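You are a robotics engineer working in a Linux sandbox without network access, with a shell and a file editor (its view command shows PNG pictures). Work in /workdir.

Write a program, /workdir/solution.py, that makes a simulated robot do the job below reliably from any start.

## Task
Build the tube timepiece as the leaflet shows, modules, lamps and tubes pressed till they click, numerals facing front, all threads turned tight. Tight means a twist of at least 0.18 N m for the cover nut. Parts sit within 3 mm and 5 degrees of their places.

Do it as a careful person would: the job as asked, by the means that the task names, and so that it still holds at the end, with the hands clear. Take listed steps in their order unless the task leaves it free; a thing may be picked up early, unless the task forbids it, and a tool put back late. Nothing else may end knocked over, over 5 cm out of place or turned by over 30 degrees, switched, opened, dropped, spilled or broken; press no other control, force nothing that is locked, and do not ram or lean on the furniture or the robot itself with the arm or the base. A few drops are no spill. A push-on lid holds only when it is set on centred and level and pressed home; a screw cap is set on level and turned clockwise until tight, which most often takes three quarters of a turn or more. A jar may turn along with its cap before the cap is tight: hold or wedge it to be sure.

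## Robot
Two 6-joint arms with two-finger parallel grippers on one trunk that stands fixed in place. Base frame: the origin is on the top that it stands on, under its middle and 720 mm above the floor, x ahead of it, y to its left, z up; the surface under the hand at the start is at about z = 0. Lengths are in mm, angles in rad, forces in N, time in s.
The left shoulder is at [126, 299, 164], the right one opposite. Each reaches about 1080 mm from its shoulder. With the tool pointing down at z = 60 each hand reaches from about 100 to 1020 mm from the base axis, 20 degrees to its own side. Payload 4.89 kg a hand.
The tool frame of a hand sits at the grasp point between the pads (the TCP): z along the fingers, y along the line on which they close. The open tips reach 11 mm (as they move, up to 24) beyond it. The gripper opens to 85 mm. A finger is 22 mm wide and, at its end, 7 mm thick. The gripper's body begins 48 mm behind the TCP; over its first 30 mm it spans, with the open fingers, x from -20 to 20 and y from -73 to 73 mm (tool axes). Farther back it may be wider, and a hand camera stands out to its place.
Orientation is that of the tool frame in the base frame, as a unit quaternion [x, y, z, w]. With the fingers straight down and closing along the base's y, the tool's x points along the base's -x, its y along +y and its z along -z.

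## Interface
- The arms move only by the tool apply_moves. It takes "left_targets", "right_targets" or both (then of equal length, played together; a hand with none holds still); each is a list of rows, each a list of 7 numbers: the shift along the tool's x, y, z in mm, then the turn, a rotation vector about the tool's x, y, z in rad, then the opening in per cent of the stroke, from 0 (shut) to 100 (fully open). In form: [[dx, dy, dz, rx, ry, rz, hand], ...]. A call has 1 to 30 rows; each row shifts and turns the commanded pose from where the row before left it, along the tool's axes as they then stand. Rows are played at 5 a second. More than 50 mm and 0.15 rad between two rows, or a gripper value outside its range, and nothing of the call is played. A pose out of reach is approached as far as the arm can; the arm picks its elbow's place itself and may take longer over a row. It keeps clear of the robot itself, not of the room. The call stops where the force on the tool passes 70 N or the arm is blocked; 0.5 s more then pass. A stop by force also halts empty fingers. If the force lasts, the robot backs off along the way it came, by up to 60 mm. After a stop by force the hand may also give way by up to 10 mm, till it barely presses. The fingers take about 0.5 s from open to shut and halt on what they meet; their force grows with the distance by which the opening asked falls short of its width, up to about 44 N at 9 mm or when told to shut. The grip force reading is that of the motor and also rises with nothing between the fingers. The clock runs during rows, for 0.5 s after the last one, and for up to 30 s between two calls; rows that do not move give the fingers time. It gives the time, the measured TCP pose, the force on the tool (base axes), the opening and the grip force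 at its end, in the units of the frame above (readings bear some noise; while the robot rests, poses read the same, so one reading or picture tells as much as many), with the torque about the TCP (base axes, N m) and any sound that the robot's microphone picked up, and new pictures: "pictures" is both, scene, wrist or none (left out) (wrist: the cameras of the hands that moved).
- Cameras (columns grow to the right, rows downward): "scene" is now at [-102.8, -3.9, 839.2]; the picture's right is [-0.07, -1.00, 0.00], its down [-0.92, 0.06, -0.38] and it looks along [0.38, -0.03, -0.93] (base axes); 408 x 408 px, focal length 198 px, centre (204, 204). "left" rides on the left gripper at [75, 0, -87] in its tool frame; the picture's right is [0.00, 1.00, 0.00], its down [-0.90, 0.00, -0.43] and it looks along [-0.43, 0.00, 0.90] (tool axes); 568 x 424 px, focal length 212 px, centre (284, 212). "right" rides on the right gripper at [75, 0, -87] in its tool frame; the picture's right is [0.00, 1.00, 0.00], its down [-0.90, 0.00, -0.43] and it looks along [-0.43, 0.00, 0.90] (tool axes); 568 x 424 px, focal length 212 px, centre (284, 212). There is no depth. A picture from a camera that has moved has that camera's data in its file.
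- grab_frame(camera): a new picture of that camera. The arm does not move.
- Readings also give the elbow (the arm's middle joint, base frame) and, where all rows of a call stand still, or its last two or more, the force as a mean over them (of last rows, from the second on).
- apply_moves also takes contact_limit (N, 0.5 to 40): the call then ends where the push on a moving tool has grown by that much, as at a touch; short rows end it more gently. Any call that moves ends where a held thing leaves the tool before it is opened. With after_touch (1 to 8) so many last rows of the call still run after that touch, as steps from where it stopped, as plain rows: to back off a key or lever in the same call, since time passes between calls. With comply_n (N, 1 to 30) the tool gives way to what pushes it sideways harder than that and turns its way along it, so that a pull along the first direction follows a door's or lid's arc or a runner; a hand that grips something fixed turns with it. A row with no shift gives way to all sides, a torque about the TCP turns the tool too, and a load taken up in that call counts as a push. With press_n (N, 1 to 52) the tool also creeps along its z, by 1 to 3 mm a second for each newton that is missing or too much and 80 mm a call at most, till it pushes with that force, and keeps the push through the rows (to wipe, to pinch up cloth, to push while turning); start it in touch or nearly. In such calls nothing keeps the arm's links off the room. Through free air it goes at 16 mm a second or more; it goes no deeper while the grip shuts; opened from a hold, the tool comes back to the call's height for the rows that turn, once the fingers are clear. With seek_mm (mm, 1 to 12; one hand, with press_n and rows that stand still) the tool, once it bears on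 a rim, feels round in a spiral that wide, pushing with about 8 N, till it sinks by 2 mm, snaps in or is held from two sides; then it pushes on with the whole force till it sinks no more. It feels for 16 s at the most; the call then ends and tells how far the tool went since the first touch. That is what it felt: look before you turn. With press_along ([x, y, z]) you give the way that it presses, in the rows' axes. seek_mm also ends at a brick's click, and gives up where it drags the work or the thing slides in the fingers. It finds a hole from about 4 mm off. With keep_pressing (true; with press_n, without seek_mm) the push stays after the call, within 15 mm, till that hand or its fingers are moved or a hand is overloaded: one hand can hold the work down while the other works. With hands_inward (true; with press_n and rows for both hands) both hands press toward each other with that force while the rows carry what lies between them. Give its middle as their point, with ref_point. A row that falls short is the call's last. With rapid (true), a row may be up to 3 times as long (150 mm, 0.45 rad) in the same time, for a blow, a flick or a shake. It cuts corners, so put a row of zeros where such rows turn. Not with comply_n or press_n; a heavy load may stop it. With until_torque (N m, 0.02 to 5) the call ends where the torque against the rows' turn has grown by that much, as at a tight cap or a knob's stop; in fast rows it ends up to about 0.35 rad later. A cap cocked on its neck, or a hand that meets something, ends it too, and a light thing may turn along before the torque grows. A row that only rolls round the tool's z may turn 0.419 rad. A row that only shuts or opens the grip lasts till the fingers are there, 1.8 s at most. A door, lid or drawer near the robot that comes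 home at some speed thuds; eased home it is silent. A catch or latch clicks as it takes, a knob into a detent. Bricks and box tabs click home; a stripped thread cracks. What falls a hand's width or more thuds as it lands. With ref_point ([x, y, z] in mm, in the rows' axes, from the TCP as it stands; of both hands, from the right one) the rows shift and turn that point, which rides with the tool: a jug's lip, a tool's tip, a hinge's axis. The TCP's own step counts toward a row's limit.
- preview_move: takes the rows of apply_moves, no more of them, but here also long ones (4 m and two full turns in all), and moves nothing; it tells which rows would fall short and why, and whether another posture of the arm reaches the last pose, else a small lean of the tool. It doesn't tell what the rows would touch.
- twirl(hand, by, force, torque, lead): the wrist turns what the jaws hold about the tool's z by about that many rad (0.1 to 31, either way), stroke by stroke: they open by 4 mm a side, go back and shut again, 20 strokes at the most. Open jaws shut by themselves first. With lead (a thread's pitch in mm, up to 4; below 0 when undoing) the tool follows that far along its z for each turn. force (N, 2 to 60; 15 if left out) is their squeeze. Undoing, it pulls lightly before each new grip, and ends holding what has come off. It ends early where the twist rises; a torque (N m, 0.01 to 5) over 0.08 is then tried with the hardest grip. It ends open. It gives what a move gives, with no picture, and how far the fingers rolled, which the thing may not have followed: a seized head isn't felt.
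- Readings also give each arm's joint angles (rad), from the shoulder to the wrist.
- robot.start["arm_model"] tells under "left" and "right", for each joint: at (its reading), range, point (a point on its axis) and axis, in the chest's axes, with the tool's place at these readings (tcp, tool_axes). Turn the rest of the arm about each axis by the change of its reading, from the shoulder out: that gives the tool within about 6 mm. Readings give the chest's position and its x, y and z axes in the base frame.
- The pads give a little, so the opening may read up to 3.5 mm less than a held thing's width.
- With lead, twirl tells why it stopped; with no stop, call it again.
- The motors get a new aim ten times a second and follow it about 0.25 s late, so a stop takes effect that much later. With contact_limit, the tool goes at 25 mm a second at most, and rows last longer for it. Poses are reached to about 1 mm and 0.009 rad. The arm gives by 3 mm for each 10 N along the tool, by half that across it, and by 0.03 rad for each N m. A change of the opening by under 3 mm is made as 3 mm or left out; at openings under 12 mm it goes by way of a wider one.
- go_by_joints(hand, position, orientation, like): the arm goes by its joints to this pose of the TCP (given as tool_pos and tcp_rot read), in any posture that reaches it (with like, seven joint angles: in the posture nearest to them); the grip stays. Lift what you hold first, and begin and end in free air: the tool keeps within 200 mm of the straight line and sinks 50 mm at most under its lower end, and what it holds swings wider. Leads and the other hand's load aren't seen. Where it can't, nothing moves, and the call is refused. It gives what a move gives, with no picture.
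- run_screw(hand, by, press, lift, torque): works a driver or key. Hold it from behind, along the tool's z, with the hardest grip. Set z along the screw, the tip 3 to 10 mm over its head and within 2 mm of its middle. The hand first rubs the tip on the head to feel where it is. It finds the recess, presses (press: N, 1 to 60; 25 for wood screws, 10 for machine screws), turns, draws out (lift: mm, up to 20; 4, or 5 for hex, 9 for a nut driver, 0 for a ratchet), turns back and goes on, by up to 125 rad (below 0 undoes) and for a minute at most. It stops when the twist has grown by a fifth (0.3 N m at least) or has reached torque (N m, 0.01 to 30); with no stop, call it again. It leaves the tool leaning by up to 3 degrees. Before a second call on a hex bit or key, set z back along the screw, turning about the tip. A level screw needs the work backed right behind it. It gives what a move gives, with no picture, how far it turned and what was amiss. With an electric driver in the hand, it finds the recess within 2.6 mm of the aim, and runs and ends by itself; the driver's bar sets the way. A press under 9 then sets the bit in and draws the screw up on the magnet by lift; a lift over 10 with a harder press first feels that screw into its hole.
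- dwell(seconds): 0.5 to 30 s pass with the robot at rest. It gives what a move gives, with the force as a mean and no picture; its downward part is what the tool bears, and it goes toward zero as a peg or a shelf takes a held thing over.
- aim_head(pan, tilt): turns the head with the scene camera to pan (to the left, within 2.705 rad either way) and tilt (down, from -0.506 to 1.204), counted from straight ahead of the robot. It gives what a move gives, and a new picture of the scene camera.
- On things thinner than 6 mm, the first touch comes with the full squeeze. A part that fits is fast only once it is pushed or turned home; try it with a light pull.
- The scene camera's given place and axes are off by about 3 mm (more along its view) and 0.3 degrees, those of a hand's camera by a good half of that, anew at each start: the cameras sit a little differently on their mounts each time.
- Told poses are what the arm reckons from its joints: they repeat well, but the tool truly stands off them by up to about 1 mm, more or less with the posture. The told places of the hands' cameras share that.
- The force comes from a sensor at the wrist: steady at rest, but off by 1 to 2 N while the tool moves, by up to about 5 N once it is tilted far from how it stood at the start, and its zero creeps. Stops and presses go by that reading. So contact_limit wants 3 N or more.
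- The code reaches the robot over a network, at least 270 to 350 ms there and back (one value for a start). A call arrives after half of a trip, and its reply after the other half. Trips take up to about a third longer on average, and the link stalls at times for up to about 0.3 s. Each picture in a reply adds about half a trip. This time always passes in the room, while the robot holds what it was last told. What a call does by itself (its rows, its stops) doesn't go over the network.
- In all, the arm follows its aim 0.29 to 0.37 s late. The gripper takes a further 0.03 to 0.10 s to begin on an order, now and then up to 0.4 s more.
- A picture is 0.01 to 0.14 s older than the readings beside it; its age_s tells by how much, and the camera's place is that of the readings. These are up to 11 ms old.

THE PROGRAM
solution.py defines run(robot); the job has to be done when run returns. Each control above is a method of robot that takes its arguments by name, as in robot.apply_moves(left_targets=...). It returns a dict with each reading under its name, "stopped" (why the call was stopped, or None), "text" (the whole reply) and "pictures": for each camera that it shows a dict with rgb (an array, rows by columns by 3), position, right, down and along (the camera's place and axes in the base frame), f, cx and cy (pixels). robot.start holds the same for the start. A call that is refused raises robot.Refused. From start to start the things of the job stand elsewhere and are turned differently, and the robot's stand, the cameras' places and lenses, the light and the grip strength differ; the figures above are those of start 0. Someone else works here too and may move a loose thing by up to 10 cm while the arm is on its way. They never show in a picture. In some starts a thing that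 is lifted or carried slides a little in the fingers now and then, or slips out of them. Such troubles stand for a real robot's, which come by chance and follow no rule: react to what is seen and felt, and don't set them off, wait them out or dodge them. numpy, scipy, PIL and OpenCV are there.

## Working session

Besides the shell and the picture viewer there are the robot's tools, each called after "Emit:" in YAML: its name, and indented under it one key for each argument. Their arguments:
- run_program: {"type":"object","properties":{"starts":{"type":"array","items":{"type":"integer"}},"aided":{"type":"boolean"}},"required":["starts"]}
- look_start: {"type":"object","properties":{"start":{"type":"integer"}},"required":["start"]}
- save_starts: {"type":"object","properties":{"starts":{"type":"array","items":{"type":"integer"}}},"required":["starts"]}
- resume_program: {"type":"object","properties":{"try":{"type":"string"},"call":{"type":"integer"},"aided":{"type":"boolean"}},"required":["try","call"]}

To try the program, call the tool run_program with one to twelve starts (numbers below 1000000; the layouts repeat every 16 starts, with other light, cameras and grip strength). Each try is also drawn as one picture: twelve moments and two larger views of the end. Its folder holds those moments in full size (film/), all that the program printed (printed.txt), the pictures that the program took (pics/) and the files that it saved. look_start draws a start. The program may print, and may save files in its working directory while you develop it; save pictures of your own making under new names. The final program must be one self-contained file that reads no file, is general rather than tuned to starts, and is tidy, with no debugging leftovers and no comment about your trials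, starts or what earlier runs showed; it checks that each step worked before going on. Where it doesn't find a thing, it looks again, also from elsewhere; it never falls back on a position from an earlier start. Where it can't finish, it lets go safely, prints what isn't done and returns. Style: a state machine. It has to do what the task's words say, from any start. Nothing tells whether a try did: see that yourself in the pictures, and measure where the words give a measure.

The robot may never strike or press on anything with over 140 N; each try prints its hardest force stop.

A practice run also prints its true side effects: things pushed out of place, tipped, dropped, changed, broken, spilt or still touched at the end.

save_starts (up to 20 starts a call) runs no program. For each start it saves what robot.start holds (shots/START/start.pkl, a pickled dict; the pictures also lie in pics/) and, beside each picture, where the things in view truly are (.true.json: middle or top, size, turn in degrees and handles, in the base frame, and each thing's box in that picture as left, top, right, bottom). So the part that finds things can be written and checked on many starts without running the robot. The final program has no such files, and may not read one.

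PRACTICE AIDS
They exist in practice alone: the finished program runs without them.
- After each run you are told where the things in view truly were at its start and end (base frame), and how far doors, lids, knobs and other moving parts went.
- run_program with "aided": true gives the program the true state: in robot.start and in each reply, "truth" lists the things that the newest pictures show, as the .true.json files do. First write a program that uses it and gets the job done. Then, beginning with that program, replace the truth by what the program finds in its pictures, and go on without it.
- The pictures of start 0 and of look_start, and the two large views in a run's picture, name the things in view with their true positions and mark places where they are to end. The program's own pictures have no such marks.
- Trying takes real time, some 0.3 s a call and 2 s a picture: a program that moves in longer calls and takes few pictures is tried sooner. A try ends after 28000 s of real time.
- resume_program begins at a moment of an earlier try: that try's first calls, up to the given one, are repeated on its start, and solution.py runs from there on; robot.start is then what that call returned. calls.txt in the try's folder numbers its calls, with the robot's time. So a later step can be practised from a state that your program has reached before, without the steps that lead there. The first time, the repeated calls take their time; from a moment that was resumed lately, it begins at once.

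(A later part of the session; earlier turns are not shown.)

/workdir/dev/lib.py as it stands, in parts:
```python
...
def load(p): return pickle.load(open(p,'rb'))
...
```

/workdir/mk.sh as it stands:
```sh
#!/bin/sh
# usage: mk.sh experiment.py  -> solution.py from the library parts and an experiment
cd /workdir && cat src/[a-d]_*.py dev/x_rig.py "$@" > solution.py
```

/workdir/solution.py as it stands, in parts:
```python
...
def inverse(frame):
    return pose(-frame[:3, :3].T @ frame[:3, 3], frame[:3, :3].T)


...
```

```bash
cd /workdir && cat src/e_see.py dev/lib.py dev/x_rig.py dev/mk.sh dev/layouts.py; cat dev/show.py
```

```text
# ---------------------------------------------------------------- measuring with pictures

LIGHTER = np.array([0.3, 0.5, 0.2])
DARKER = -LIGHTER
ANY = np.zeros(3)


def camera_pose(picture):
    left, _, right = np.linalg.svd(np.column_stack([picture['right'], picture['down'], picture['along']]))
    return pose(picture['position'], left @ right)


def outline(points, tangents, outward, tint):
    """Edge samples, one to a row: place, direction, the way out, and how the inside differs in colour."""
    return np.hstack(np.broadcast_arrays(np.atleast_2d(points), tangents, outward, tint)).astype(float)


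def segment(start, end, outward, tint, spacing=1.5):
    start, end = np.array(start, float), np.array(end, float)
    length = np.linalg.norm(end - start)
    shares = np.linspace(0.8 / length, 1 - 0.8 / length, max(2, int(length / spacing)))[:, None]
    return outline(start + shares * (end - start), (end - start) / length, outward, tint)


def rectangle(x, y, z, length, width, tint, spacing=1.5, corner=0.0):
    centre, sides = np.array([x, y, z]), []
    for out, along, offset, half in ((X, Y, length / 2, width / 2), (Y, X, width / 2, length / 2)):
        for sign in (1, -1):
            middle = centre + sign * offset * out
            sides.append(segment(middle - (half - corner) * along, middle + (half - corner) * along,
                                 sign * out, tint, spacing))
    return np.vstack(sides)


def circle(x, y, z, radius, tint, first=0.0, last=360.0, spacing=1.2):
    count = max(4, int(np.radians(last - first) * radius / spacing))
    angles = np.radians(first + (last - first) * (np.arange(count) + 0.5) / count)
    out = np.column_stack([np.cos(angles), np.sin(angles), 0 * angles])
    return outline((x, y, z) + radius * out, np.cross(Z, out), out, tint)


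def bearing(eye, x=0.0, y=0.0):
    return np.degrees(np.arctan2(eye[1] - y, eye[0] - x))


def near_arc(eye, x, y, z, radius, tint, span=75):
    return circle(x, y, z, radius, tint, bearing(eye, x, y) - span, bearing(eye, x, y) + span)


def far_arc(eye, x, y, z, radius, tint, span=75):
    return circle(x, y, z, radius, tint, bearing(eye, x, y) + 180 - span, bearing(eye, x, y) + 180 + span)


def flanks(eye, x, y, radius, bottom, top, tint):
    """The two lines along which an upright cylinder stands out against what is behind it."""
    half = np.degrees(np.arccos(min(radius / np.hypot(eye[0] - x, eye[1] - y), 1)))
    lines = []
    for angle in np.radians(bearing(eye, x, y) + np.array([half, -half])):
        out = np.array([np.cos(angle), np.sin(angle), 0])
        lines.append(segment((x, y, bottom) + radius * out, (x, y, top) + radius * out, out, tint))
    return np.vstack(lines)


def hand_solids(gap):
    """The gripper in the tool's frame, a little too large, for telling what it hides."""
    tip, solids = tip_reach(gap), [block(0, 0, 44, 130, -110, -46)]
    for side in (1, -1):
        for length, width, bottom, top in ((23, 8, tip - 14, tip + 0.5), (23, 15, tip - 39, tip - 10),
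                                           (40, 34, -70, tip - 40)):
            solids.append(block(0, side * (gap + width - 0.6) / 2, length, width, bottom, top))
    return solids


class View:
    """A picture with the pose of its camera."""

    def __init__(self, picture, frame, blockers=()):
        self.image = cv2.GaussianBlur(picture['rgb'].astype(np.float32), (0, 0), 0.55)
        self.focal, self.centre = picture['f'], np.array([picture['cx'], picture['cy']]) - 0.5
        self.frame, self.blockers = frame, list(blockers)

    @property
    def eye(self):
        return self.frame[:3, 3]

    def pixels(self, in_camera):
        return self.centre + self.focal * in_camera[..., :2] / np.maximum(in_camera[..., 2:], 1e-3)

    def project(self, points):
        return self.pixels(carry(inverse(self.frame), points))

    def ground(self, pixels, height):
        """Where the rays through these pixels meet a level plane."""
        flat = (np.asarray(pixels, float) - self.centre) / self.focal
        rays = np.concatenate([flat, np.ones_like(flat[..., :1])], axis=-1) @ self.frame[:3, :3].T
        return self.eye + rays * (height - self.eye[2]) / np.minimum(rays[..., 2:], -1e-3)

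    def inside(self, pixels, margin=3):
        size = np.array(self.image.shape[1::-1]) - 1
        return np.all((pixels > margin) & (pixels < size - margin), axis=-1)

    def sample(self, pixels):
        where = np.moveaxis(pixels[..., ::-1], -1, 0)
        return np.stack([ndimage.map_coordinates(self.image[..., channel], where, order=1, mode='nearest')
                         for channel in range(3)], axis=-1)

    def colours(self, points):
        return self.sample(self.project(points))

    def shows(self, points, solids=(), margin=0.6):
        """Which points are in the picture with nothing in the way."""
        seen = self.inside(self.project(points))
        clutter, rays = Clutter([*self.blockers, *solids]), self.eye - points
        lengths = np.linalg.norm(rays, axis=1)
        travelled = np.full(len(points), 2.5)
        for _ in range(45):
            open_ = np.flatnonzero(seen & (travelled < lengths - 25))
            if not len(open_):
                break
            room = clutter.distances(points[open_] + rays[open_] * (travelled / lengths)[open_, None])
            seen[open_] = room > np.minimum(margin, 0.1 * travelled[open_] - 0.3)
            travelled[open_] += np.maximum(room, 1.2)
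        return seen

    def across(self, edges, relative):
        """The edges' pixels and their outward normals in the picture."""
        points = carry(relative, edges[:, :3])
        pixels = self.pixels(points)
        along = self.pixels(points + 0.1 * edges[:, 3:6] @ relative[:3, :3].T) - pixels
        out = self.pixels(points + 0.1 * edges[:, 6:9] @ relative[:3, :3].T) - pixels
        normals = along[:, ::-1] * (1, -1) / (np.linalg.norm(along, axis=1, keepdims=True) + 1e-9)
        return pixels, normals * np.where((normals * out).sum(1, keepdims=True) < 0, -1, 1)

    def contrast(self, pixels, normals, tints):
        """How strongly the picture steps across each edge sample, in the way that its tint asks."""
        inner, outer = self.sample(pixels - 0.6 * normals), self.sample(pixels + 0.6 * normals)
        step = (inner - outer) / ((inner + outer).mean(-1, keepdims=True) / 2 + 25)
        return np.where(np.any(tints != 0, axis=-1), (step * tints).sum(-1), np.sqrt((step ** 2).mean(-1)))

    def match(self, edges, relative, reach):
        """Looks across each edge sample for the step in the picture: its pixel, normal and weight."""
        pixels, normals = self.across(edges, relative)
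        offsets = np.arange(-reach - 0.25, reach + 0.3, 0.25)
        response = self.contrast(pixels[:, None] + offsets[:, None] * normals[:, None], normals[:, None],
                                 edges[:, None, 9:])
        middle, before, after = response[:, 1:-1], response[:, :-2], response[:, 2:]
        peaks = np.where((middle >= before) & (middle > after), middle, 0)
        best = np.argmax(np.minimum(peaks, 0.25 + 0.1 * peaks) * np.exp(-0.5 * (offsets[1:-1] / reach) ** 2), axis=1)
        rows = np.arange(len(edges))
        low, top, high = before[rows, best], middle[rows, best], after[rows, best]
        shift = offsets[best + 1] + np.clip(0.125 * (low - high) / np.minimum(low - 2 * top + high, -1e-6), -0.2, 0.2)
        return pixels + shift[:, None] * normals, normals, np.clip((peaks[rows, best] - 0.025) / 0.08, 0, 1)


def nudge(params):
    """A small motion from three shifts in mm and three turns in degrees."""
    return pose(params[:3], Rotation.from_rotvec(np.radians(params[3:6])).as_matrix())


def register(sights, spreads, reaches=(3.0, 2.0, 1.25)):
    """Fits parameters so that edges fall on the steps in the pictures.

    A sight is a view, its edges and a function from the parameters to the edges' frame as the camera
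    has it. Spreads say how far each parameter may be expected to stray from zero. Returns the
    parameters, the share of edges that were found in place and how far each parameter is in doubt.
    """
    spreads = np.array(spreads, float)
    params, free = np.zeros(len(spreads)), np.flatnonzero(spreads)
    prior = np.diag(spreads[free] ** -2.0)
    for reach in reaches:
        matches = [view.match(edges, relative(params), reach) for view, edges, relative in sights]
        strengths = np.concatenate([strength for _, _, strength in matches])

        def misses(trial):
            return np.concatenate([((view.pixels(carry(relative(trial), edges[:, :3])) - found) * normals).sum(1)
                                   for (view, edges, relative), (found, normals, _) in zip(sights, matches)])

        for tolerance in (reach / 2, reach / 3, reach / 4):
            miss = misses(params)
            slopes = np.column_stack([(misses(params + 0.01 * np.eye(len(params))[i]) - miss) / 0.01 for i in free])
            weights = strengths / (1 + (miss / tolerance) ** 2) / 0.6 ** 2
            normal = slopes.T @ (slopes * weights[:, None]) + prior
            params[free] -= np.linalg.solve(normal, slopes.T @ (weights * miss) + prior @ params[free])
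    doubt = np.zeros(len(spreads))
    doubt[free] = np.sqrt(np.diag(np.linalg.inv(normal)))
    return params, float(np.mean((np.abs(misses(params)) < 0.7) & (strengths > 0.25))), doubt
import glob,pickle,sys,json,os
for f in sorted(glob.glob('/workdir/src/*.py')): exec(compile(open(f).read(),f,'exec'))
np.set_printoptions(precision=2,suppress=True,linewidth=200)
def save(name,im): cv2.imwrite('/workdir/view/'+name+'.png',np.ascontiguousarray(np.clip(im,0,255).astype(np.uint8)[...,::-1]))
MOUNT0=pose((75,0,-87),np.array([[0,-np.cos(.4443),-np.sin(.4443)],[1,0,0],[0,-np.sin(.4443),np.cos(.4443)]]))
def load(p): return pickle.load(open(p,'rb'))
def draw(view,items,k=3,crop=None,g=0.7,rot=True):
    im=(255*(np.clip(view.image,0,255)/255)**g).astype(np.uint8); im=cv2.resize(im,None,fx=k,fy=k,interpolation=cv2.INTER_CUBIC)
    for P,col in items:
        for x,y in ((view.project(P)+.5)*k-.5):
            if 0<=x<im.shape[1]-1 and 0<=y<im.shape[0]-1: im[int(y+.5),int(x+.5)]=col
    if crop is not None:
        x0,y0,x1,y1=[int(c*k) for c in crop]; P=400*k; im=np.pad(im,((P,P),(P,P),(0,0)))[max(y0+P,0):y1+P,max(x0+P,0):x1+P]
    return im[::-1,::-1] if rot else im
def tile(ims,c):
    H=max(i.shape[0] for i in ims); W=max(i.shape[1] for i in ims)
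    ims=[np.pad(i,((0,H-i.shape[0]),(0,W-i.shape[1]),(0,0))) for i in ims]
    while len(ims)%c: ims.append(np.zeros_like(ims[0]))
    return np.vstack([np.hstack(ims[i:i+c]) for i in range(0,len(ims),c)])
def around(view,p,w,h=None):
    c=view.project(np.array(p,float)); h=h or w; x,y=int(c[0]),int(c[1]); return (x-w,y-h,x+w,y+h)

import pickle, json, time
np.set_printoptions(precision=2, suppress=True, linewidth=200)
class Rig:
    def __init__(s, robot, far=438, left=469):
        s.r=robot; s.arms={h:Arm(robot,h) for h in HANDS}; s.bench=Bench(far,left); s.solids=[]; s.active=None
    def planner(s,h): return Planner(h,s.arms[HANDS[h=='right']].joints,s.bench,s.solids)
    def go(s,h,T,load=None,sync=True):
        a=s.arms[h]
        if s.active not in (None,h): s.park(s.active)
        s.active=h; T=on_grid(T)
        rm=s.planner(h).room(T,a.opening,load)
        if rm[0]<0 or rm[1]<1: raise Trouble('goal not free %s %s'%(T[:3,3],np.round(rm)))
        P=s.planner(h).route(a.aim,T,a.opening,load)
        if P is None: raise Trouble('no route %s %s'%(T[:3,3],s.planner(h).room(T,a.opening)))
        a.follow(P)
        if sync: a.settle(T)
        return a
    def park(s,h):
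        a=s.arms[h]; s.active=None
        P=s.planner(h).route(a.aim,forward(h,PARKED)[0],a.opening); a.follow(P)
    def say(s,h,tag):
        a=s.arms[h]; r=a.reply
        extra=[l for l in r['text'].split('\n') if not l.split(':')[0].strip().startswith(('left_','right_','chest','head','time_s','right joints','left joints','stops so'))]
        print(tag,'t',r['time_s'],a.measured[:3,3],'yaw %.1f'%yaw_of(a.measured@DOWN),'f',a.force,'Tz',a.twist,'gap',a.gap,'|',re.sub('the force on the tool changed.*','CONTACT',' '.join(extra))[:220])
    def look(s,h,name):
        rep=s.r.grab_frame(camera=h); a=s.arms[h]
        pickle.dump(dict(pic=rep['pictures'][h],aim=a.aim,told=a.measured,gap=a.gap,hand=h,truth=rep.get('truth')),open(name+'.pkl','wb'))
    def peek(s,h,target,dist,yaw,tilt,name):
        R=turn(Z,yaw)@DOWN@turn(Y,tilt)
        T=shifted(R,np.array(target,float)-R[:3,:3]@(np.array([75,0,-87.])+dist*np.array([-.43,0,.903])))
        try: s.go(h,T); s.look(h,name)
        except Trouble as e: print(name,e)
def start0(robot):
    g=Rig(robot); PL=upright(188,87,0,-124)
    g.solids=[block(0,0,272,90,0,52).moved(PL),block(-25,0,124,76,0,72).moved(upright(331,348,0,-91)),block(75,0,14,66,0,51).moved(upright(331,348,0,-91)),block(0,0,190,88,0,14).moved(upright(331,348,0,-91)),block(280,-250,100,200,0,15),block(0,0,262,50,0,16).moved(upright(374,40,0,-92)),block(0,0,215,36,0,24).moved(upright(405,-260,0,-92))]
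    g.park('right'); g.park('left')
    return g,PL
import json,glob,numpy as np,cv2
def layout(s):
    d=f'/workdir/runs/00{5 if s<8 else 6}_start{s}/truth.json'
    return json.load(open(d))
COL={'clock plinth':(0,140,0),'cover spacer':(0,160,220),'cover nut':(120,160,160),'digit tube':(90,90,90),'dot lamp':(0,100,255),'supply module':(0,0,220),'controller module':(220,60,0),'timekeeper module':(200,0,160),'clock cover':(0,0,0),'leaflet':(180,180,180)}
if __name__=='__main__':
    ims=[]
    k=0.27
    for s in range(16):
        im=np.full((220,440,3),255,np.uint8)
        P=lambda x,y:(int((950-y)*k),int((660-x)*k))
        for b in ((60,420),(60,-420)):
            cv2.circle(im,P(*b),int(75*k),(200,150,100),-1); cv2.circle(im,P(*b),int(230*k),(200,200,200),1); cv2.circle(im,P(*b),int(915*k),(200,200,255),1)
        cv2.circle(im,P(0,0),int(40*k),(50,50,50),-1)
        for t in layout(s):
            c=np.array(t['centre'][:2]); a=np.radians(t['yaw']); u=np.array([np.cos(a),np.sin(a)]); v=np.array([-u[1],u[0]])
            L,W=t['size'][:2]
            if t['tilt']>60: L,W=t['size'][0],t['size'][2]
            pts=np.array([P(*(c+u*i*L/2+v*j*W/2)) for i,j in((1,1),(1,-1),(-1,-1),(-1,1))])
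            col=COL.get(t['name'],(220,220,150))
            if t['name'] in COL and t['name']!='leaflet': cv2.fillPoly(im,[pts],col)
            else: cv2.polylines(im,[pts],True,col)
            if t['name']=='clock plinth': cv2.line(im,P(*(c-v*35+u*120)),P(*(c-v*35-u*120)),(255,255,255),1)
            if t['tilt']: print(s,t['name'],t['centre'],t['yaw'],t['tilt'])
        n={k_:sum(t['name']==k_ for t in layout(s)) for k_ in COL}
        if [n['cover spacer'],n['cover nut'],n['digit tube'],n['dot lamp']]!=[2,2,6,2]: print(s,n)
        cv2.putText(im,str(s),(5,15),0,0.5,(0,0,0),1); cv2.rectangle(im,(0,0),(439,219),(0,0,0))
        ims.append(im)
    cv2.imwrite('/workdir/view/a.png',np.vstack([np.hstack(ims[i:i+4]) for i in range(0,16,4)]))
    S={}
    for s in range(16):
        for t in layout(s): S[t['name']]=t['size']
    print(S)
import sys,pickle,numpy as np,cv2
from PIL import Image
def load(p):
    if p.endswith('.pkl'):
        return pickle.load(open(p,'rb'))['pic']['rgb']
    return np.array(Image.open(p).convert('RGB'))
if __name__=='__main__':
    import argparse
    a=argparse.ArgumentParser(); a.add_argument('out'); a.add_argument('files',nargs='+'); a.add_argument('-s',type=float,default=1); a.add_argument('-c',type=int,default=2); a.add_argument('-r',action='store_true'); a.add_argument('--crop',default=None); a.add_argument('-g',type=float,default=1)
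    a=a.parse_args()
    ims=[]
    for f in a.files:
        im=load(f)
        if a.crop:
            x0,y0,x1,y1=map(int,a.crop.split(',')); im=im[y0:y1,x0:x1]
        if a.r: im=im[::-1,::-1]
        if a.g!=1: im=(255*(im/255.)**a.g).astype(np.uint8)
        im=cv2.resize(np.ascontiguousarray(im),None,fx=a.s,fy=a.s,interpolation=cv2.INTER_CUBIC)
        cv2.putText(im,f.split('/')[-1][:-4],(3,12),0,0.4,(255,255,0),1)
        ims.append(im)
    H=max(i.shape[0] for i in ims); W=max(i.shape[1] for i in ims)
    ims=[np.pad(i,((0,H-i.shape[0]),(0,W-i.shape[1]),(0,0))) for i in ims]
    c=min(a.c,len(ims))
    while len(ims)%c: ims.append(np.zeros_like(ims[0]))
    Image.fromarray(np.vstack([np.hstack(ims[i:i+c]) for i in range(0,len(ims),c)])).save('/workdir/view/'+a.out+'.png')cat: dev/mk.sh: No such file or directory
```

```bash
cd /workdir && cat mk.sh; cat dev/e19.py; echo ------; cat dev/e18.py; echo -----; cat dev/e15.py; cat runs/023_start0/truth.json | head -60
```

```text
#!/bin/sh
# usage: mk.sh experiment.py  -> solution.py from the library parts and an experiment
cd /workdir && cat src/[a-d]_*.py dev/x_rig.py "$@" > solution.py
def run(robot):
    g,PL=start0(robot); h='right'
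    P=lambda u,v,z: carry(PL,(u,v,z))
    for k,(yaw,tilt,d) in enumerate(((90,-35,170),(60,-45,170),(120,-30,170))): g.peek(h,(330,272,35),d,yaw,tilt,'lamp%d'%k)
    for k,(yaw,tilt,d) in enumerate(((-60,-35,140),(180,-10,140),(90,0,140))): g.peek(h,(305,-250,8),d,yaw,tilt,'nut%d'%k)
    for k,(yaw,tilt,d) in enumerate(((180,-25,140),(150,-35,140),(-150,-35,140))): g.peek(h,(257,-478,8),d,yaw,tilt,'sup%d'%k)
    h='left'
    for k,(yaw,tilt,d) in enumerate(((90,-30,180),(60,-40,180),(0,0,190),(90,0,190),(-90,0,190),(140,0,190),(90,25,200))): g.peek(h,(330,350,40),d,yaw,tilt,'tube%d'%k)
    # hold parts up for the other hand's camera
    L=g.arms['left']; R=g.arms['right']
    for name,(x,y,yaw,z,gap) in dict(lamp=(356,272,-91,48,28),tube=(357,322,-76,68,32)).items():
        g.active='left'; L.grip(gap); T=upright(x,y,130,yaw)@DOWN
        g.go('left',T); g.look('left',name+'_h0'); L.line(shifted(T,(z-130)*Z)); g.look('left',name+'_h1'); L.grip(0); g.say('left',name); g.look('left',name+'_h2'); L.line(shifted(T,(z-110)*Z),5); L.line(T); g.look('left',name+'_h3')
        for k,yw in enumerate((-90,0)):
            g.active='left'; g.go('left',upright(330,120,200,yw)@DOWN)
            g.active='right'; g.peek('right',(330,120,160),175,90,-60,name+'_s%d'%k)
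            g.go('right',upright(330,-150,250,0)@DOWN)
        g.active='left'; g.go('left',T); L.line(shifted(T,(z-122)*Z)); L.feel(shifted(T,(z-132)*Z)); g.say('left','back'); L.grip(gap); L.line(T)
------
def run(robot):
    b=B(robot)
    for h in ('right','left'):
        q=joints_for(h,b.aim[h]); q[1],q[2],q[3]=0,1.2,1.2; b.to_q(h,q)
    h='left'; b.to_q(h,np.array([0.6,0,1.2,1.2,1.57,0]))
    pic=robot.aim_head(pan=1.57,tilt=0.5)['pictures']['scene']; pickle.dump(dict(pic=pic),open('S.pkl','wb'))
    b.to_q('left',PARKED)
    pic=robot.aim_head(pan=1.57,tilt=0.5)['pictures']['scene']; pickle.dump(dict(pic=pic),open('S1.pkl','wb'))
    h='right'
    for k,(x,y,z) in enumerate(((380,200,450),(150,200,450))):
        T=pose((x,y,z))@turn(Z,90)@DOWN@turn(Y,-60)
        b.to_q(h,joints_for(h,T))
        pickle.dump(dict(pic=robot.grab_frame(camera=h)['pictures'][h]),open('H%d.pkl'%k,'wb'))
-----
def run(robot):
    b=Bot(robot); h='right'
    b.move('left',[250,470,330])
    P=frame(188,87,-124); PY=-124
    b.move(h,[380,-100,265])
    J=lambda p,yaw: b.joints(h,np.round(p),down(yaw))
    for k,((x,y),su) in enumerate((((312,-278),120),((289,-324),-120))):
        J([x,y,130],20); b.move(h,g=30); b.move(h,[x,y,27]); b.move(h,g=0,tag='sp shut'); b.move(h,d=[0,0,100]); b.look(h,'sp%d'%k)
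        J(P(su,-18,130),170 if su>0 else 56); b.move(h,d=[0,0,83-130]); b.look(h,'spo%d'%k)
        b.move(h,d=[0,0,-31],step=1.5,contact_limit=4,tag='sp ins')
        if b.pose(h)[0][2]>65: b.move(h,still=5,press_n=8,seek_mm=4,tag='seek')
        b.move(h,g=24); b.move(h,d=[0,0,70]); b.look(h,'spd%d'%k)
    C=frame(374,40,-92)
    J(C(0,0,130),88); b.move(h,g=55); b.move(h,d=[0,0,-98]); b.move(h,g=0,tag='cov shut'); b.move(h,d=[0,0,100]); b.look(h,'cov0')
    J(P(0,-18,130),PY+180); b.move(h,d=[0,0,77-130]); b.look(h,'cov1')
    b.move(h,d=[0,0,-22],step=1,contact_limit=4,tag='cov ins')
    if b.pose(h)[0][2]>66: b.move(h,still=5,press_n=8,seek_mm=4,tag='seek')
    b.move(h,g=46); b.move(h,d=[0,0,70],g=46); b.move(h,g=85); b.look(h,'cov2')
    for k,((x,y),su) in enumerate((((310,-215),120),((242,-156),-120))):
        J([x,y,130],20); b.move(h,g=45); b.move(h,[x,y,27]); b.move(h,g=0,tag='nut shut'); b.move(h,d=[0,0,100]); b.look(h,'n%d'%k)
        J(P(su,-18,130),170 if su>0 else 56); b.move(h,d=[0,0,83-130]); b.look(h,'no%d'%k)
        b.move(h,d=[0,0,-23],step=1,contact_limit=4,tag='nut ins')
        b.move(h,still=5,press_n=6,tag='press')
        for i in range(2):
            b.last=robot.twirl(hand=h,by=20,force=15,torque=0.3,lead=1.0); b.say(h,'twirl')
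            if 'stopped' in b.last['text']: break
        b.cmd[h]=b.pose(h); b.gap[h]=40
        b.move(h,d=[0,0,70]); b.look(h,'nd%d'%k)
    J([380,-300,200],0)
    h='left'
    for k,((x,y),su) in enumerate((((304,273),37.5),((356,272),-37.5))):
        J([x,y,150],-91); b.move(h,g=28); b.move(h,[x,y,48]); b.look(h,'la%d'%k); b.move(h,g=0,tag='lamp shut'); b.move(h,d=[0,0,20],step=5); b.move(h,d=[0,0,100]); b.look(h,'lb%d'%k)
        J(P(su,-18,150),PY); b.move(h,d=[0,0,-60]); b.look(h,'lc%d'%k)
        b.move(h,d=[0,0,-23],step=1,contact_limit=4,tag='lamp ins')
        for n in (10,20,30,40):
            b.move(h,still=5,press_n=n,tag='p%d'%n)
            if 'heard' in b.last['text']: break
        b.move(h,g=24); b.move(h,d=[0,0,90]); b.look(h,'ld%d'%k)
    for k,((x,y,yaw),su) in enumerate((((307,423,-91),88),((359,422,-56),62),((306,373,-111),13))):
        J([x,y,150],yaw); b.move(h,g=32); b.move(h,[x,y,62]); b.look(h,'ta%d'%k); b.move(h,g=0,tag='tube shut'); b.move(h,d=[0,0,20],step=5); b.move(h,d=[0,0,100]); b.look(h,'tb%d'%k)
        J(P(su,-18,180),PY); b.move(h,d=[0,0,-75]); b.look(h,'tc%d'%k)
        b.move(h,d=[0,0,-23],step=1,contact_limit=4,tag='tube ins')
        for n in (10,20,30,40):
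            b.move(h,still=5,press_n=n,tag='p%d'%n)
            if 'heard' in b.last['text']: break
        b.move(h,g=30); b.move(h,d=[0,0,90]); b.look(h,'td%d'%k)cat: runs/023_start0/truth.json: No such file or directory
```

```bash
cd /workdir && python3 dev/show.py a runs/023_start0/{stud0,stud1,back,top,mods0,mods1}.pkl -c 2 -r -s 1.4
```

```text
(no output)
```

View /workdir/view/a.png

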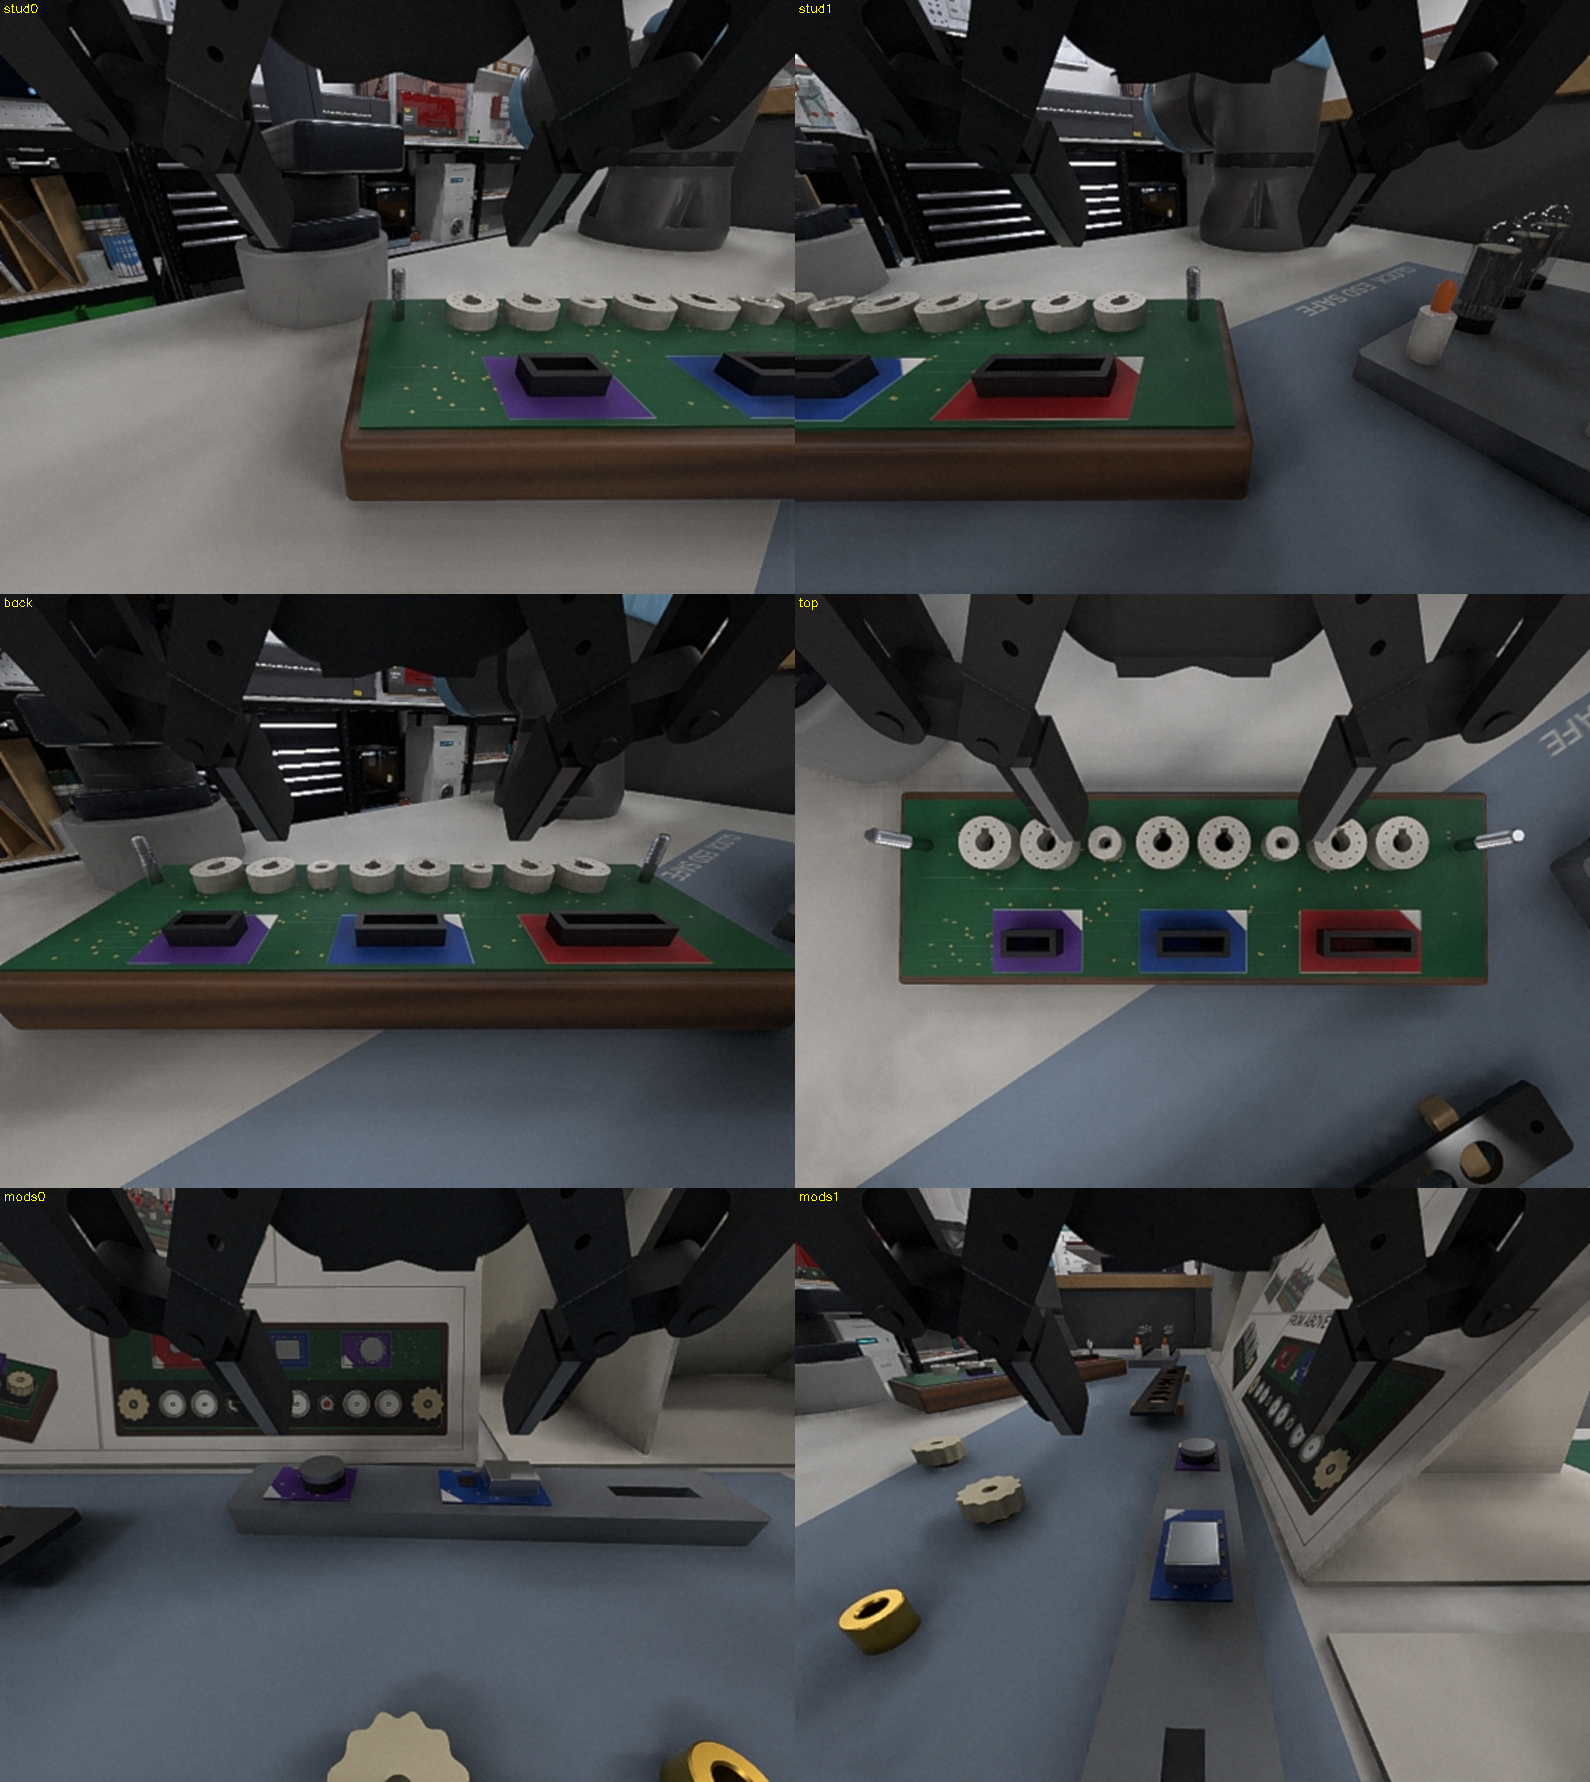

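```bash
cd /workdir && cat shots/0/pics/*scene.true.json | python3 -c "
import json,sys
for t in json.load(sys.stdin): print(t)
" | head -30; ls runs/023_start0 runs/024_start0 runs/010_start0; cat dev/geo.py
```

```text
time_s
things
runs/010_start0:
cal00.pkl
cal01.pkl
cal02.pkl
cal03.pkl
cal04.pkl
cal05.pkl
cal06.pkl
cal07.pkl
cal08.pkl
cal09.pkl
cal10.pkl
cal11.pkl
cal12.pkl
cal13.pkl
cal14.pkl
cal15.pkl
cal16.pkl
cal17.pkl
cal18.pkl
cal19.pkl
cal20.pkl
cal21.pkl
cal22.pkl
cal23.pkl
cal24.pkl
cal25.pkl
cal26.pkl
cal27.pkl
cal28.pkl
calls.txt
film
film.png
pics
printed.txt
solution.py

runs/023_start0:
back.pkl
calls.txt
cov0.pkl
cov1.pkl
film
film.png
mods0.pkl
mods1.pkl
mods2.pkl
pics
printed.txt
solution.py
stud0.pkl
stud1.pkl
top.pkl

runs/024_start0:
calls.txt
film
film.png
lamp2.pkl
lamp_h0.pkl
lamp_h1.pkl
lamp_h2.pkl
lamp_h3.pkl
nut0.pkl
nut2.pkl
pics
printed.txt
solution.py
sup0.pkl
sup1.pkl
sup2.pkl
tube0.pkl
tube1.pkl
tube2.pkl
tube3.pkl
tube4.pkl
tube5.pkl
tube6.pkl
tube_h0.pkl
tube_h1.pkl
tube_h2.pkl
tube_h3.pkl
import numpy as np,cv2,pickle
def L(p): return pickle.load(open(p,'rb'))['pic']
def camR(pic):
    R=np.column_stack([pic['right'],pic['down'],pic['along']]); U,_,V=np.linalg.svd(R); return U@V
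def proj(pic,P):
    q=(np.asarray(P,float)-pic['position'])@camR(pic)
    return np.stack([pic['cx']+pic['f']*q[...,0]/q[...,2],pic['cy']+pic['f']*q[...,1]/q[...,2]],-1)
def ortho(pic,o,yaw,z,ur,vr,k=4,grid=10,off=0.5,g=0.8):
    a=np.radians(yaw); u=np.array([np.cos(a),np.sin(a),0]); v=np.array([-u[1],u[0],0])
    us=np.arange(ur[0],ur[1],1/k)+.5/k; vs=np.arange(vr[1],vr[0],-1/k)-.5/k
    P=np.array([o[0],o[1],z])+us[None,:,None]*u+vs[:,None,None]*v
    px=(proj(pic,P)-off).astype(np.float32)
    im=cv2.remap(pic['rgb'],px[...,0],px[...,1],cv2.INTER_CUBIC)
    im=(255*(im/255.)**g).astype(np.uint8)
    if grid:
        for x in range(int(np.ceil(ur[0]/grid))*grid,int(ur[1]),grid):
            X=int((x-ur[0])*k); im[::4,X]=(255,255,0); cv2.putText(im,str(x),(X+1,10),0,0.3,(255,255,0))
        for y in range(int(np.ceil(vr[0]/grid))*grid,int(vr[1]),grid):
            Y=min(int((vr[1]-y)*k),im.shape[0]-1); im[Y,::4]=(255,255,0); cv2.putText(im,str(y),(0,Y-1),0,0.3,(255,255,0))
    return im
def save(name,im): cv2.imwrite('/workdir/view/'+name+'.png',np.ascontiguousarray(im[...,::-1]))
```

```bash
cd /workdir && ls shots/0/pics; python3 -c "
import json,glob
for f in glob.glob('shots/0/pics/*.true.json'):
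    print(f)
    for t in json.load(open(f))['things']: print({k:v for k,v in t.items() if k!='box'})
" | head -50; python3 - <<'E'
import sys; sys.path.insert(0,'/workdir/dev')
from lib import *
for n in ('stud0','stud1','back','top'):
    d=load(f'/workdir/runs/023_start0/{n}.pkl'); p=d['pic']
    print(n,d['aim'][:3,3],d['told'][:3,3],p['f'],p['cx'],p['cy'],(inverse(d['told'])@camera_pose(p))[:3].round(4).tolist())
d=load('/workdir/runs/010_start0/cal00.pkl'); print(d.keys(), d['rep'].keys())
E
cat runs/010_start0/solution.py | tail -30
```

```text
000_left.json
000_left.png
000_left.true.json
000_right.json
000_right.png
000_right.true.json
000_scene.json
000_scene.png
000_scene.true.json
shots/0/pics/000_scene.true.json
{'name': 'clock plinth', 'centre': [188.0, 87.0, 26.0], 'size': [272.0, 90.0, 52.0], 'yaw': -124.0, 'tilt': 0, 'foot_top_z': [0.0, 52.0]}
{'name': 'cover spacer', 'centre': [312.0, -278.0, 6.0], 'size': [13.0, 13.0, 12.0], 'yaw': 169.0, 'tilt': 0, 'foot_top_z': [0.0, 12.0]}
{'name': 'clock cover', 'centre': [374.0, 40.0, 14.0], 'size': [262.0, 38.0, 4.0], 'yaw': -92.0, 'tilt': 0, 'foot_top_z': [12.0, 16.0]}
{'name': 'controller module', 'centre': [405.0, -255.0, 16.0], 'size': [44.0, 24.0, 17.0], 'yaw': -92.0, 'tilt': 0, 'foot_top_z': [7.0, 24.0]}
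{'name': 'timekeeper module', 'centre': [408.0, -178.0, 16.0], 'size': [36.0, 24.0, 17.0], 'yaw': -92.0, 'tilt': 0, 'foot_top_z': [7.0, 24.0]}
{'name': 'cover nut', 'centre': [310.0, -215.0, 8.0], 'size': [26.0, 26.0, 15.0], 'yaw': 75.0, 'tilt': 0, 'foot_top_z': [0.0, 15.0]}
{'name': 'digit tube', 'centre': [307.0, 423.0, 39.0], 'size': [19.0, 19.0, 64.0], 'yaw': -91.0, 'tilt': 0, 'foot_top_z': [7.0, 71.0]}
{'name': 'digit tube', 'centre': [359.0, 422.0, 39.0], 'size': [19.0, 19.0, 64.0], 'yaw': -56.0, 'tilt': 0, 'foot_top_z': [7.0, 71.0]}
{'name': 'digit tube', 'centre': [306.0, 373.0, 39.0], 'size': [19.0, 19.0, 64.0], 'yaw': -111.0, 'tilt': 0, 'foot_top_z': [7.0, 71.0]}
{'name': 'digit tube', 'centre': [358.0, 372.0, 39.0], 'size': [19.0, 19.0, 64.0], 'yaw': -81.0, 'tilt': 0, 'foot_top_z': [7.0, 71.0]}
{'name': 'digit tube', 'centre': [305.0, 323.0, 39.0], 'size': [19.0, 19.0, 64.0], 'yaw': -131.0, 'tilt': 0, 'foot_top_z': [7.0, 71.0]}
{'name': 'digit tube', 'centre': [357.0, 322.0, 39.0], 'size': [19.0, 19.0, 64.0], 'yaw': -76.0, 'tilt': 0, 'foot_top_z': [7.0, 71.0]}
{'name': 'dot lamp', 'centre': [304.0, 273.0, 29.0], 'size': [12.0, 12.0, 43.0], 'yaw': -91.0, 'tilt': 0, 'foot_top_z': [7.0, 50.0]}
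{'name': 'dot lamp', 'centre': [356.0, 272.0, 29.0], 'size': [12.0, 12.0, 43.0], 'yaw': -91.0, 'tilt': 0, 'foot_top_z': [7.0, 50.0]}
{'name': 'leaflet', 'centre': [539.0, -50.0, 133.0], 'size': [420.0, 193.0, 265.0], 'yaw': -90.0, 'tilt': 0, 'foot_top_z': [0.0, 265.0]}
{'name': 'cover rest', 'centre': [374.0, 40.0, 6.0], 'size': [184.0, 50.0, 12.0], 'yaw': -92.0, 'tilt': 0, 'foot_top_z': [0.0, 12.0]}
shots/0/pics/000_right.true.json
{'name': 'clock plinth', 'centre': [188.0, 87.0, 26.0], 'size': [272.0, 90.0, 52.0], 'yaw': -124.0, 'tilt': 0, 'foot_top_z': [0.0, 52.0]}
{'name': 'cover spacer', 'centre': [312.0, -278.0, 6.0], 'size': [13.0, 13.0, 12.0], 'yaw': 169.0, 'tilt': 0, 'foot_top_z': [0.0, 12.0]}
{'name': 'clock cover', 'centre': [374.0, 40.0, 14.0], 'size': [262.0, 38.0, 4.0], 'yaw': -92.0, 'tilt': 0, 'foot_top_z': [12.0, 16.0]}
{'name': 'controller module', 'centre': [405.0, -255.0, 16.0], 'size': [44.0, 24.0, 17.0], 'yaw': -92.0, 'tilt': 0, 'foot_top_z': [7.0, 24.0]}
{'name': 'timekeeper module', 'centre': [408.0, -178.0, 16.0], 'size': [36.0, 24.0, 17.0], 'yaw': -92.0, 'tilt': 0, 'foot_top_z': [7.0, 24.0]}
{'name': 'cover nut', 'centre': [310.0, -215.0, 8.0], 'size': [26.0, 26.0, 15.0], 'yaw': 75.0, 'tilt': 0, 'foot_top_z': [0.0, 15.0]}
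{'name': 'digit tube', 'centre': [307.0, 423.0, 39.0], 'size': [19.0, 19.0, 64.0], 'yaw': -91.0, 'tilt': 0, 'foot_top_z': [7.0, 71.0]}
{'name': 'digit tube', 'centre': [359.0, 422.0, 39.0], 'size': [19.0, 19.0, 64.0], 'yaw': -56.0, 'tilt': 0, 'foot_top_z': [7.0, 71.0]}
{'name': 'digit tube', 'centre': [306.0, 373.0, 39.0], 'size': [19.0, 19.0, 64.0], 'yaw': -111.0, 'tilt': 0, 'foot_top_z': [7.0, 71.0]}
{'name': 'digit tube', 'centre': [358.0, 372.0, 39.0], 'size': [19.0, 19.0, 64.0], 'yaw': -81.0, 'tilt': 0, 'foot_top_z': [7.0, 71.0]}
{'name': 'digit tube', 'centre': [305.0, 323.0, 39.0], 'size': [19.0, 19.0, 64.0], 'yaw': -131.0, 'tilt': 0, 'foot_top_z': [7.0, 71.0]}
{'name': 'digit tube', 'centre': [357.0, 322.0, 39.0], 'size': [19.0, 19.0, 64.0], 'yaw': -76.0, 'tilt': 0, 'foot_top_z': [7.0, 71.0]}
{'name': 'dot lamp', 'centre': [304.0, 273.0, 29.0], 'size': [12.0, 12.0, 43.0], 'yaw': -91.0, 'tilt': 0, 'foot_top_z': [7.0, 50.0]}
{'name': 'dot lamp', 'centre': [356.0, 272.0, 29.0], 'size': [12.0, 12.0, 43.0], 'yaw': -91.0, 'tilt': 0, 'foot_top_z': [7.0, 50.0]}
{'name': 'leaflet', 'centre': [539.0, -50.0, 133.0], 'size': [420.0, 193.0, 265.0], 'yaw': -90.0, 'tilt': 0, 'foot_top_z': [0.0, 265.0]}
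{'name': 'cover rest', 'centre': [374.0, 40.0, 6.0], 'size': [184.0, 50.0, 12.0], 'yaw': -92.0, 'tilt': 0, 'foot_top_z': [0.0, 12.0]}
shots/0/pics/000_left.true.json
{'name': 'clock plinth', 'centre': [188.0, 87.0, 26.0], 'size': [272.0, 90.0, 52.0], 'yaw': -124.0, 'tilt': 0, 'foot_top_z': [0.0, 52.0]}
{'name': 'cover spacer', 'centre': [312.0, -278.0, 6.0], 'size': [13.0, 13.0, 12.0], 'yaw': 169.0, 'tilt': 0, 'foot_top_z': [0.0, 12.0]}
{'name': 'clock cover', 'centre': [374.0, 40.0, 14.0], 'size': [262.0, 38.0, 4.0], 'yaw': -92.0, 'tilt': 0, 'foot_top_z': [12.0, 16.0]}
{'name': 'controller module', 'centre': [405.0, -255.0, 16.0], 'size': [44.0, 24.0, 17.0], 'yaw': -92.0, 'tilt': 0, 'foot_top_z': [7.0, 24.0]}
{'name': 'timekeeper module', 'centre': [408.0, -178.0, 16.0], 'size': [36.0, 24.0, 17.0], 'yaw': -92.0, 'tilt': 0, 'foot_top_z': [7.0, 24.0]}
{'name': 'cover nut', 'centre': [310.0, -215.0, 8.0], 'size': [26.0, 26.0, 15.0], 'yaw': 75.0, 'tilt': 0, 'foot_top_z': [0.0, 15.0]}
{'name': 'digit tube', 'centre': [307.0, 423.0, 39.0], 'size': [19.0, 19.0, 64.0], 'yaw': -91.0, 'tilt': 0, 'foot_top_z': [7.0, 71.0]}
{'name': 'digit tube', 'centre': [359.0, 422.0, 39.0], 'size': [19.0, 19.0, 64.0], 'yaw': -56.0, 'tilt': 0, 'foot_top_z': [7.0, 71.0]}
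{'name': 'digit tube', 'centre': [306.0, 373.0, 39.0], 'size': [19.0, 19.0, 64.0], 'yaw': -111.0, 'tilt': 0, 'foot_top_z': [7.0, 71.0]}
{'name': 'digit tube', 'centre': [358.0, 372.0, 39.0], 'size': [19.0, 19.0, 64.0], 'yaw': -81.0, 'tilt': 0, 'foot_top_z': [7.0, 71.0]}
{'name': 'digit tube', 'centre': [305.0, 323.0, 39.0], 'size': [19.0, 19.0, 64.0], 'yaw': -131.0, 'tilt': 0, 'foot_top_z': [7.0, 71.0]}
{'name': 'digit tube', 'centre': [357.0, 322.0, 39.0], 'size': [19.0, 19.0, 64.0], 'yaw': -76.0, 'tilt': 0, 'foot_top_z': [7.0, 71.0]}
{'name': 'dot lamp', 'centre': [304.0, 273.0, 29.0], 'size': [12.0, 12.0, 43.0], 'yaw': -91.0, 'tilt': 0, 'foot_top_z': [7.0, 50.0]}
{'name': 'dot lamp', 'centre': [356.0, 272.0, 29.0], 'size': [12.0, 12.0, 43.0], 'yaw': -91.0, 'tilt': 0, 'foot_top_z': [7.0, 50.0]}
{'name': 'leaflet', 'centre': [539.0, -50.0, 133.0], 'size': [420.0, 193.0, 265.0], 'yaw': -90.0, 'tilt': 0, 'foot_top_z': [0.0, 265.0]}
stud0 [110.  -5.  76.] [109.7  -4.8  76.3] 212.1 284.0 212.0 [[0.0014, -0.9018, -0.4321, 75.5612], [1.0, 0.0009, 0.0013, -0.4316], [-0.0008, -0.4321, 0.9018, -87.2159]]
stud1 [244. 194.  76.] [244.3 194.1  76.2] 212.1 284.0 212.0 [[0.0014, -0.9026, -0.4305, 75.191], [1.0, 0.0013, 0.0006, -0.2585], [0.0001, -0.4305, 0.9026, -87.5638]]
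back [189.  86.  71.] [189.   85.7  71.3] 212.1 284.0 212.0 [[0.0014, -0.9027, -0.4302, 75.2752], [1.0, 0.0009, 0.0013, -0.2721], [-0.0008, -0.4302, 0.9027, -87.1965]]
top [163. 104.  54.] [163.5 103.7  54.1] 212.1 284.0 212.0 [[0.0024, -0.9024, -0.4308, 75.3863], [1.0, 0.0023, 0.0008, -0.5229], [0.0003, -0.4308, 0.9024, -87.2399]]
dict_keys(['pic', 'rep']) dict_keys(['stopped', 'text', 'taken'])
    def raw(h,rows,**kw): b.last=robot.apply_moves(**{h+'_targets':rows},**kw)
    h='right'
    b.move(h,[300,0,280],down(0))
    for p,R in (([200,80,120.],down(0)),([250,-50,100.],down(1))):
        p=np.array(p)
        b.move(h,p,R); show('move',h,p,R)
        raw(h,[[0]*6+[100]]); show('zero',h,p,R)
        raw(h,[[0]*6+[100]]*3); show('zero',h,p,R)
        for k in range(3):
            b.move(h,p,R); show('corr',h,p,R)
        for k in range(4):
            raw(h,[[0,0,2,0,0,0,100]]*2); p=p-[0,0,4]; show('down',h,p,R)
        for k in range(4):
            raw(h,[[0.25,0,0,0,0,0,100]]); p=p+R[:,0]*.25; show('x.25',h,p,R)
        for k in range(4):
            raw(h,[[-0.25,0,0,0,0,0,100]]); p=p-R[:,0]*.25; show('x-.25',h,p,R)
    k=0
    for z in (90,140):
      for yaw in (-34,11,56,101,146,-79):
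        b.move(h,[200,87,z],down(np.radians(yaw))); b.look(h,'cal%02d'%k); k+=1
    for yaw,t in ((-34,25),(56,25),(-34,-25)):
        b.move(h,[200,87,130],Rz(yaw)@Ry(t)@down(0)); b.look(h,'cal%02d'%k); k+=1
    for p in ([250,150,100],[150,20,100]):
        b.move(h,p,down(-.6)); b.look(h,'cal%02d'%k); k+=1
    b.move(h,[300,-300,250],down(0))
    h='left'
    b.move(h,[300,150,300],down(0))
    for z in (90,140):
      for yaw in (-124,-79,-34,11,56,101):
        b.move(h,[200,87,z],down(np.radians(yaw))); b.look(h,'cal%02d'%k); k+=1
```

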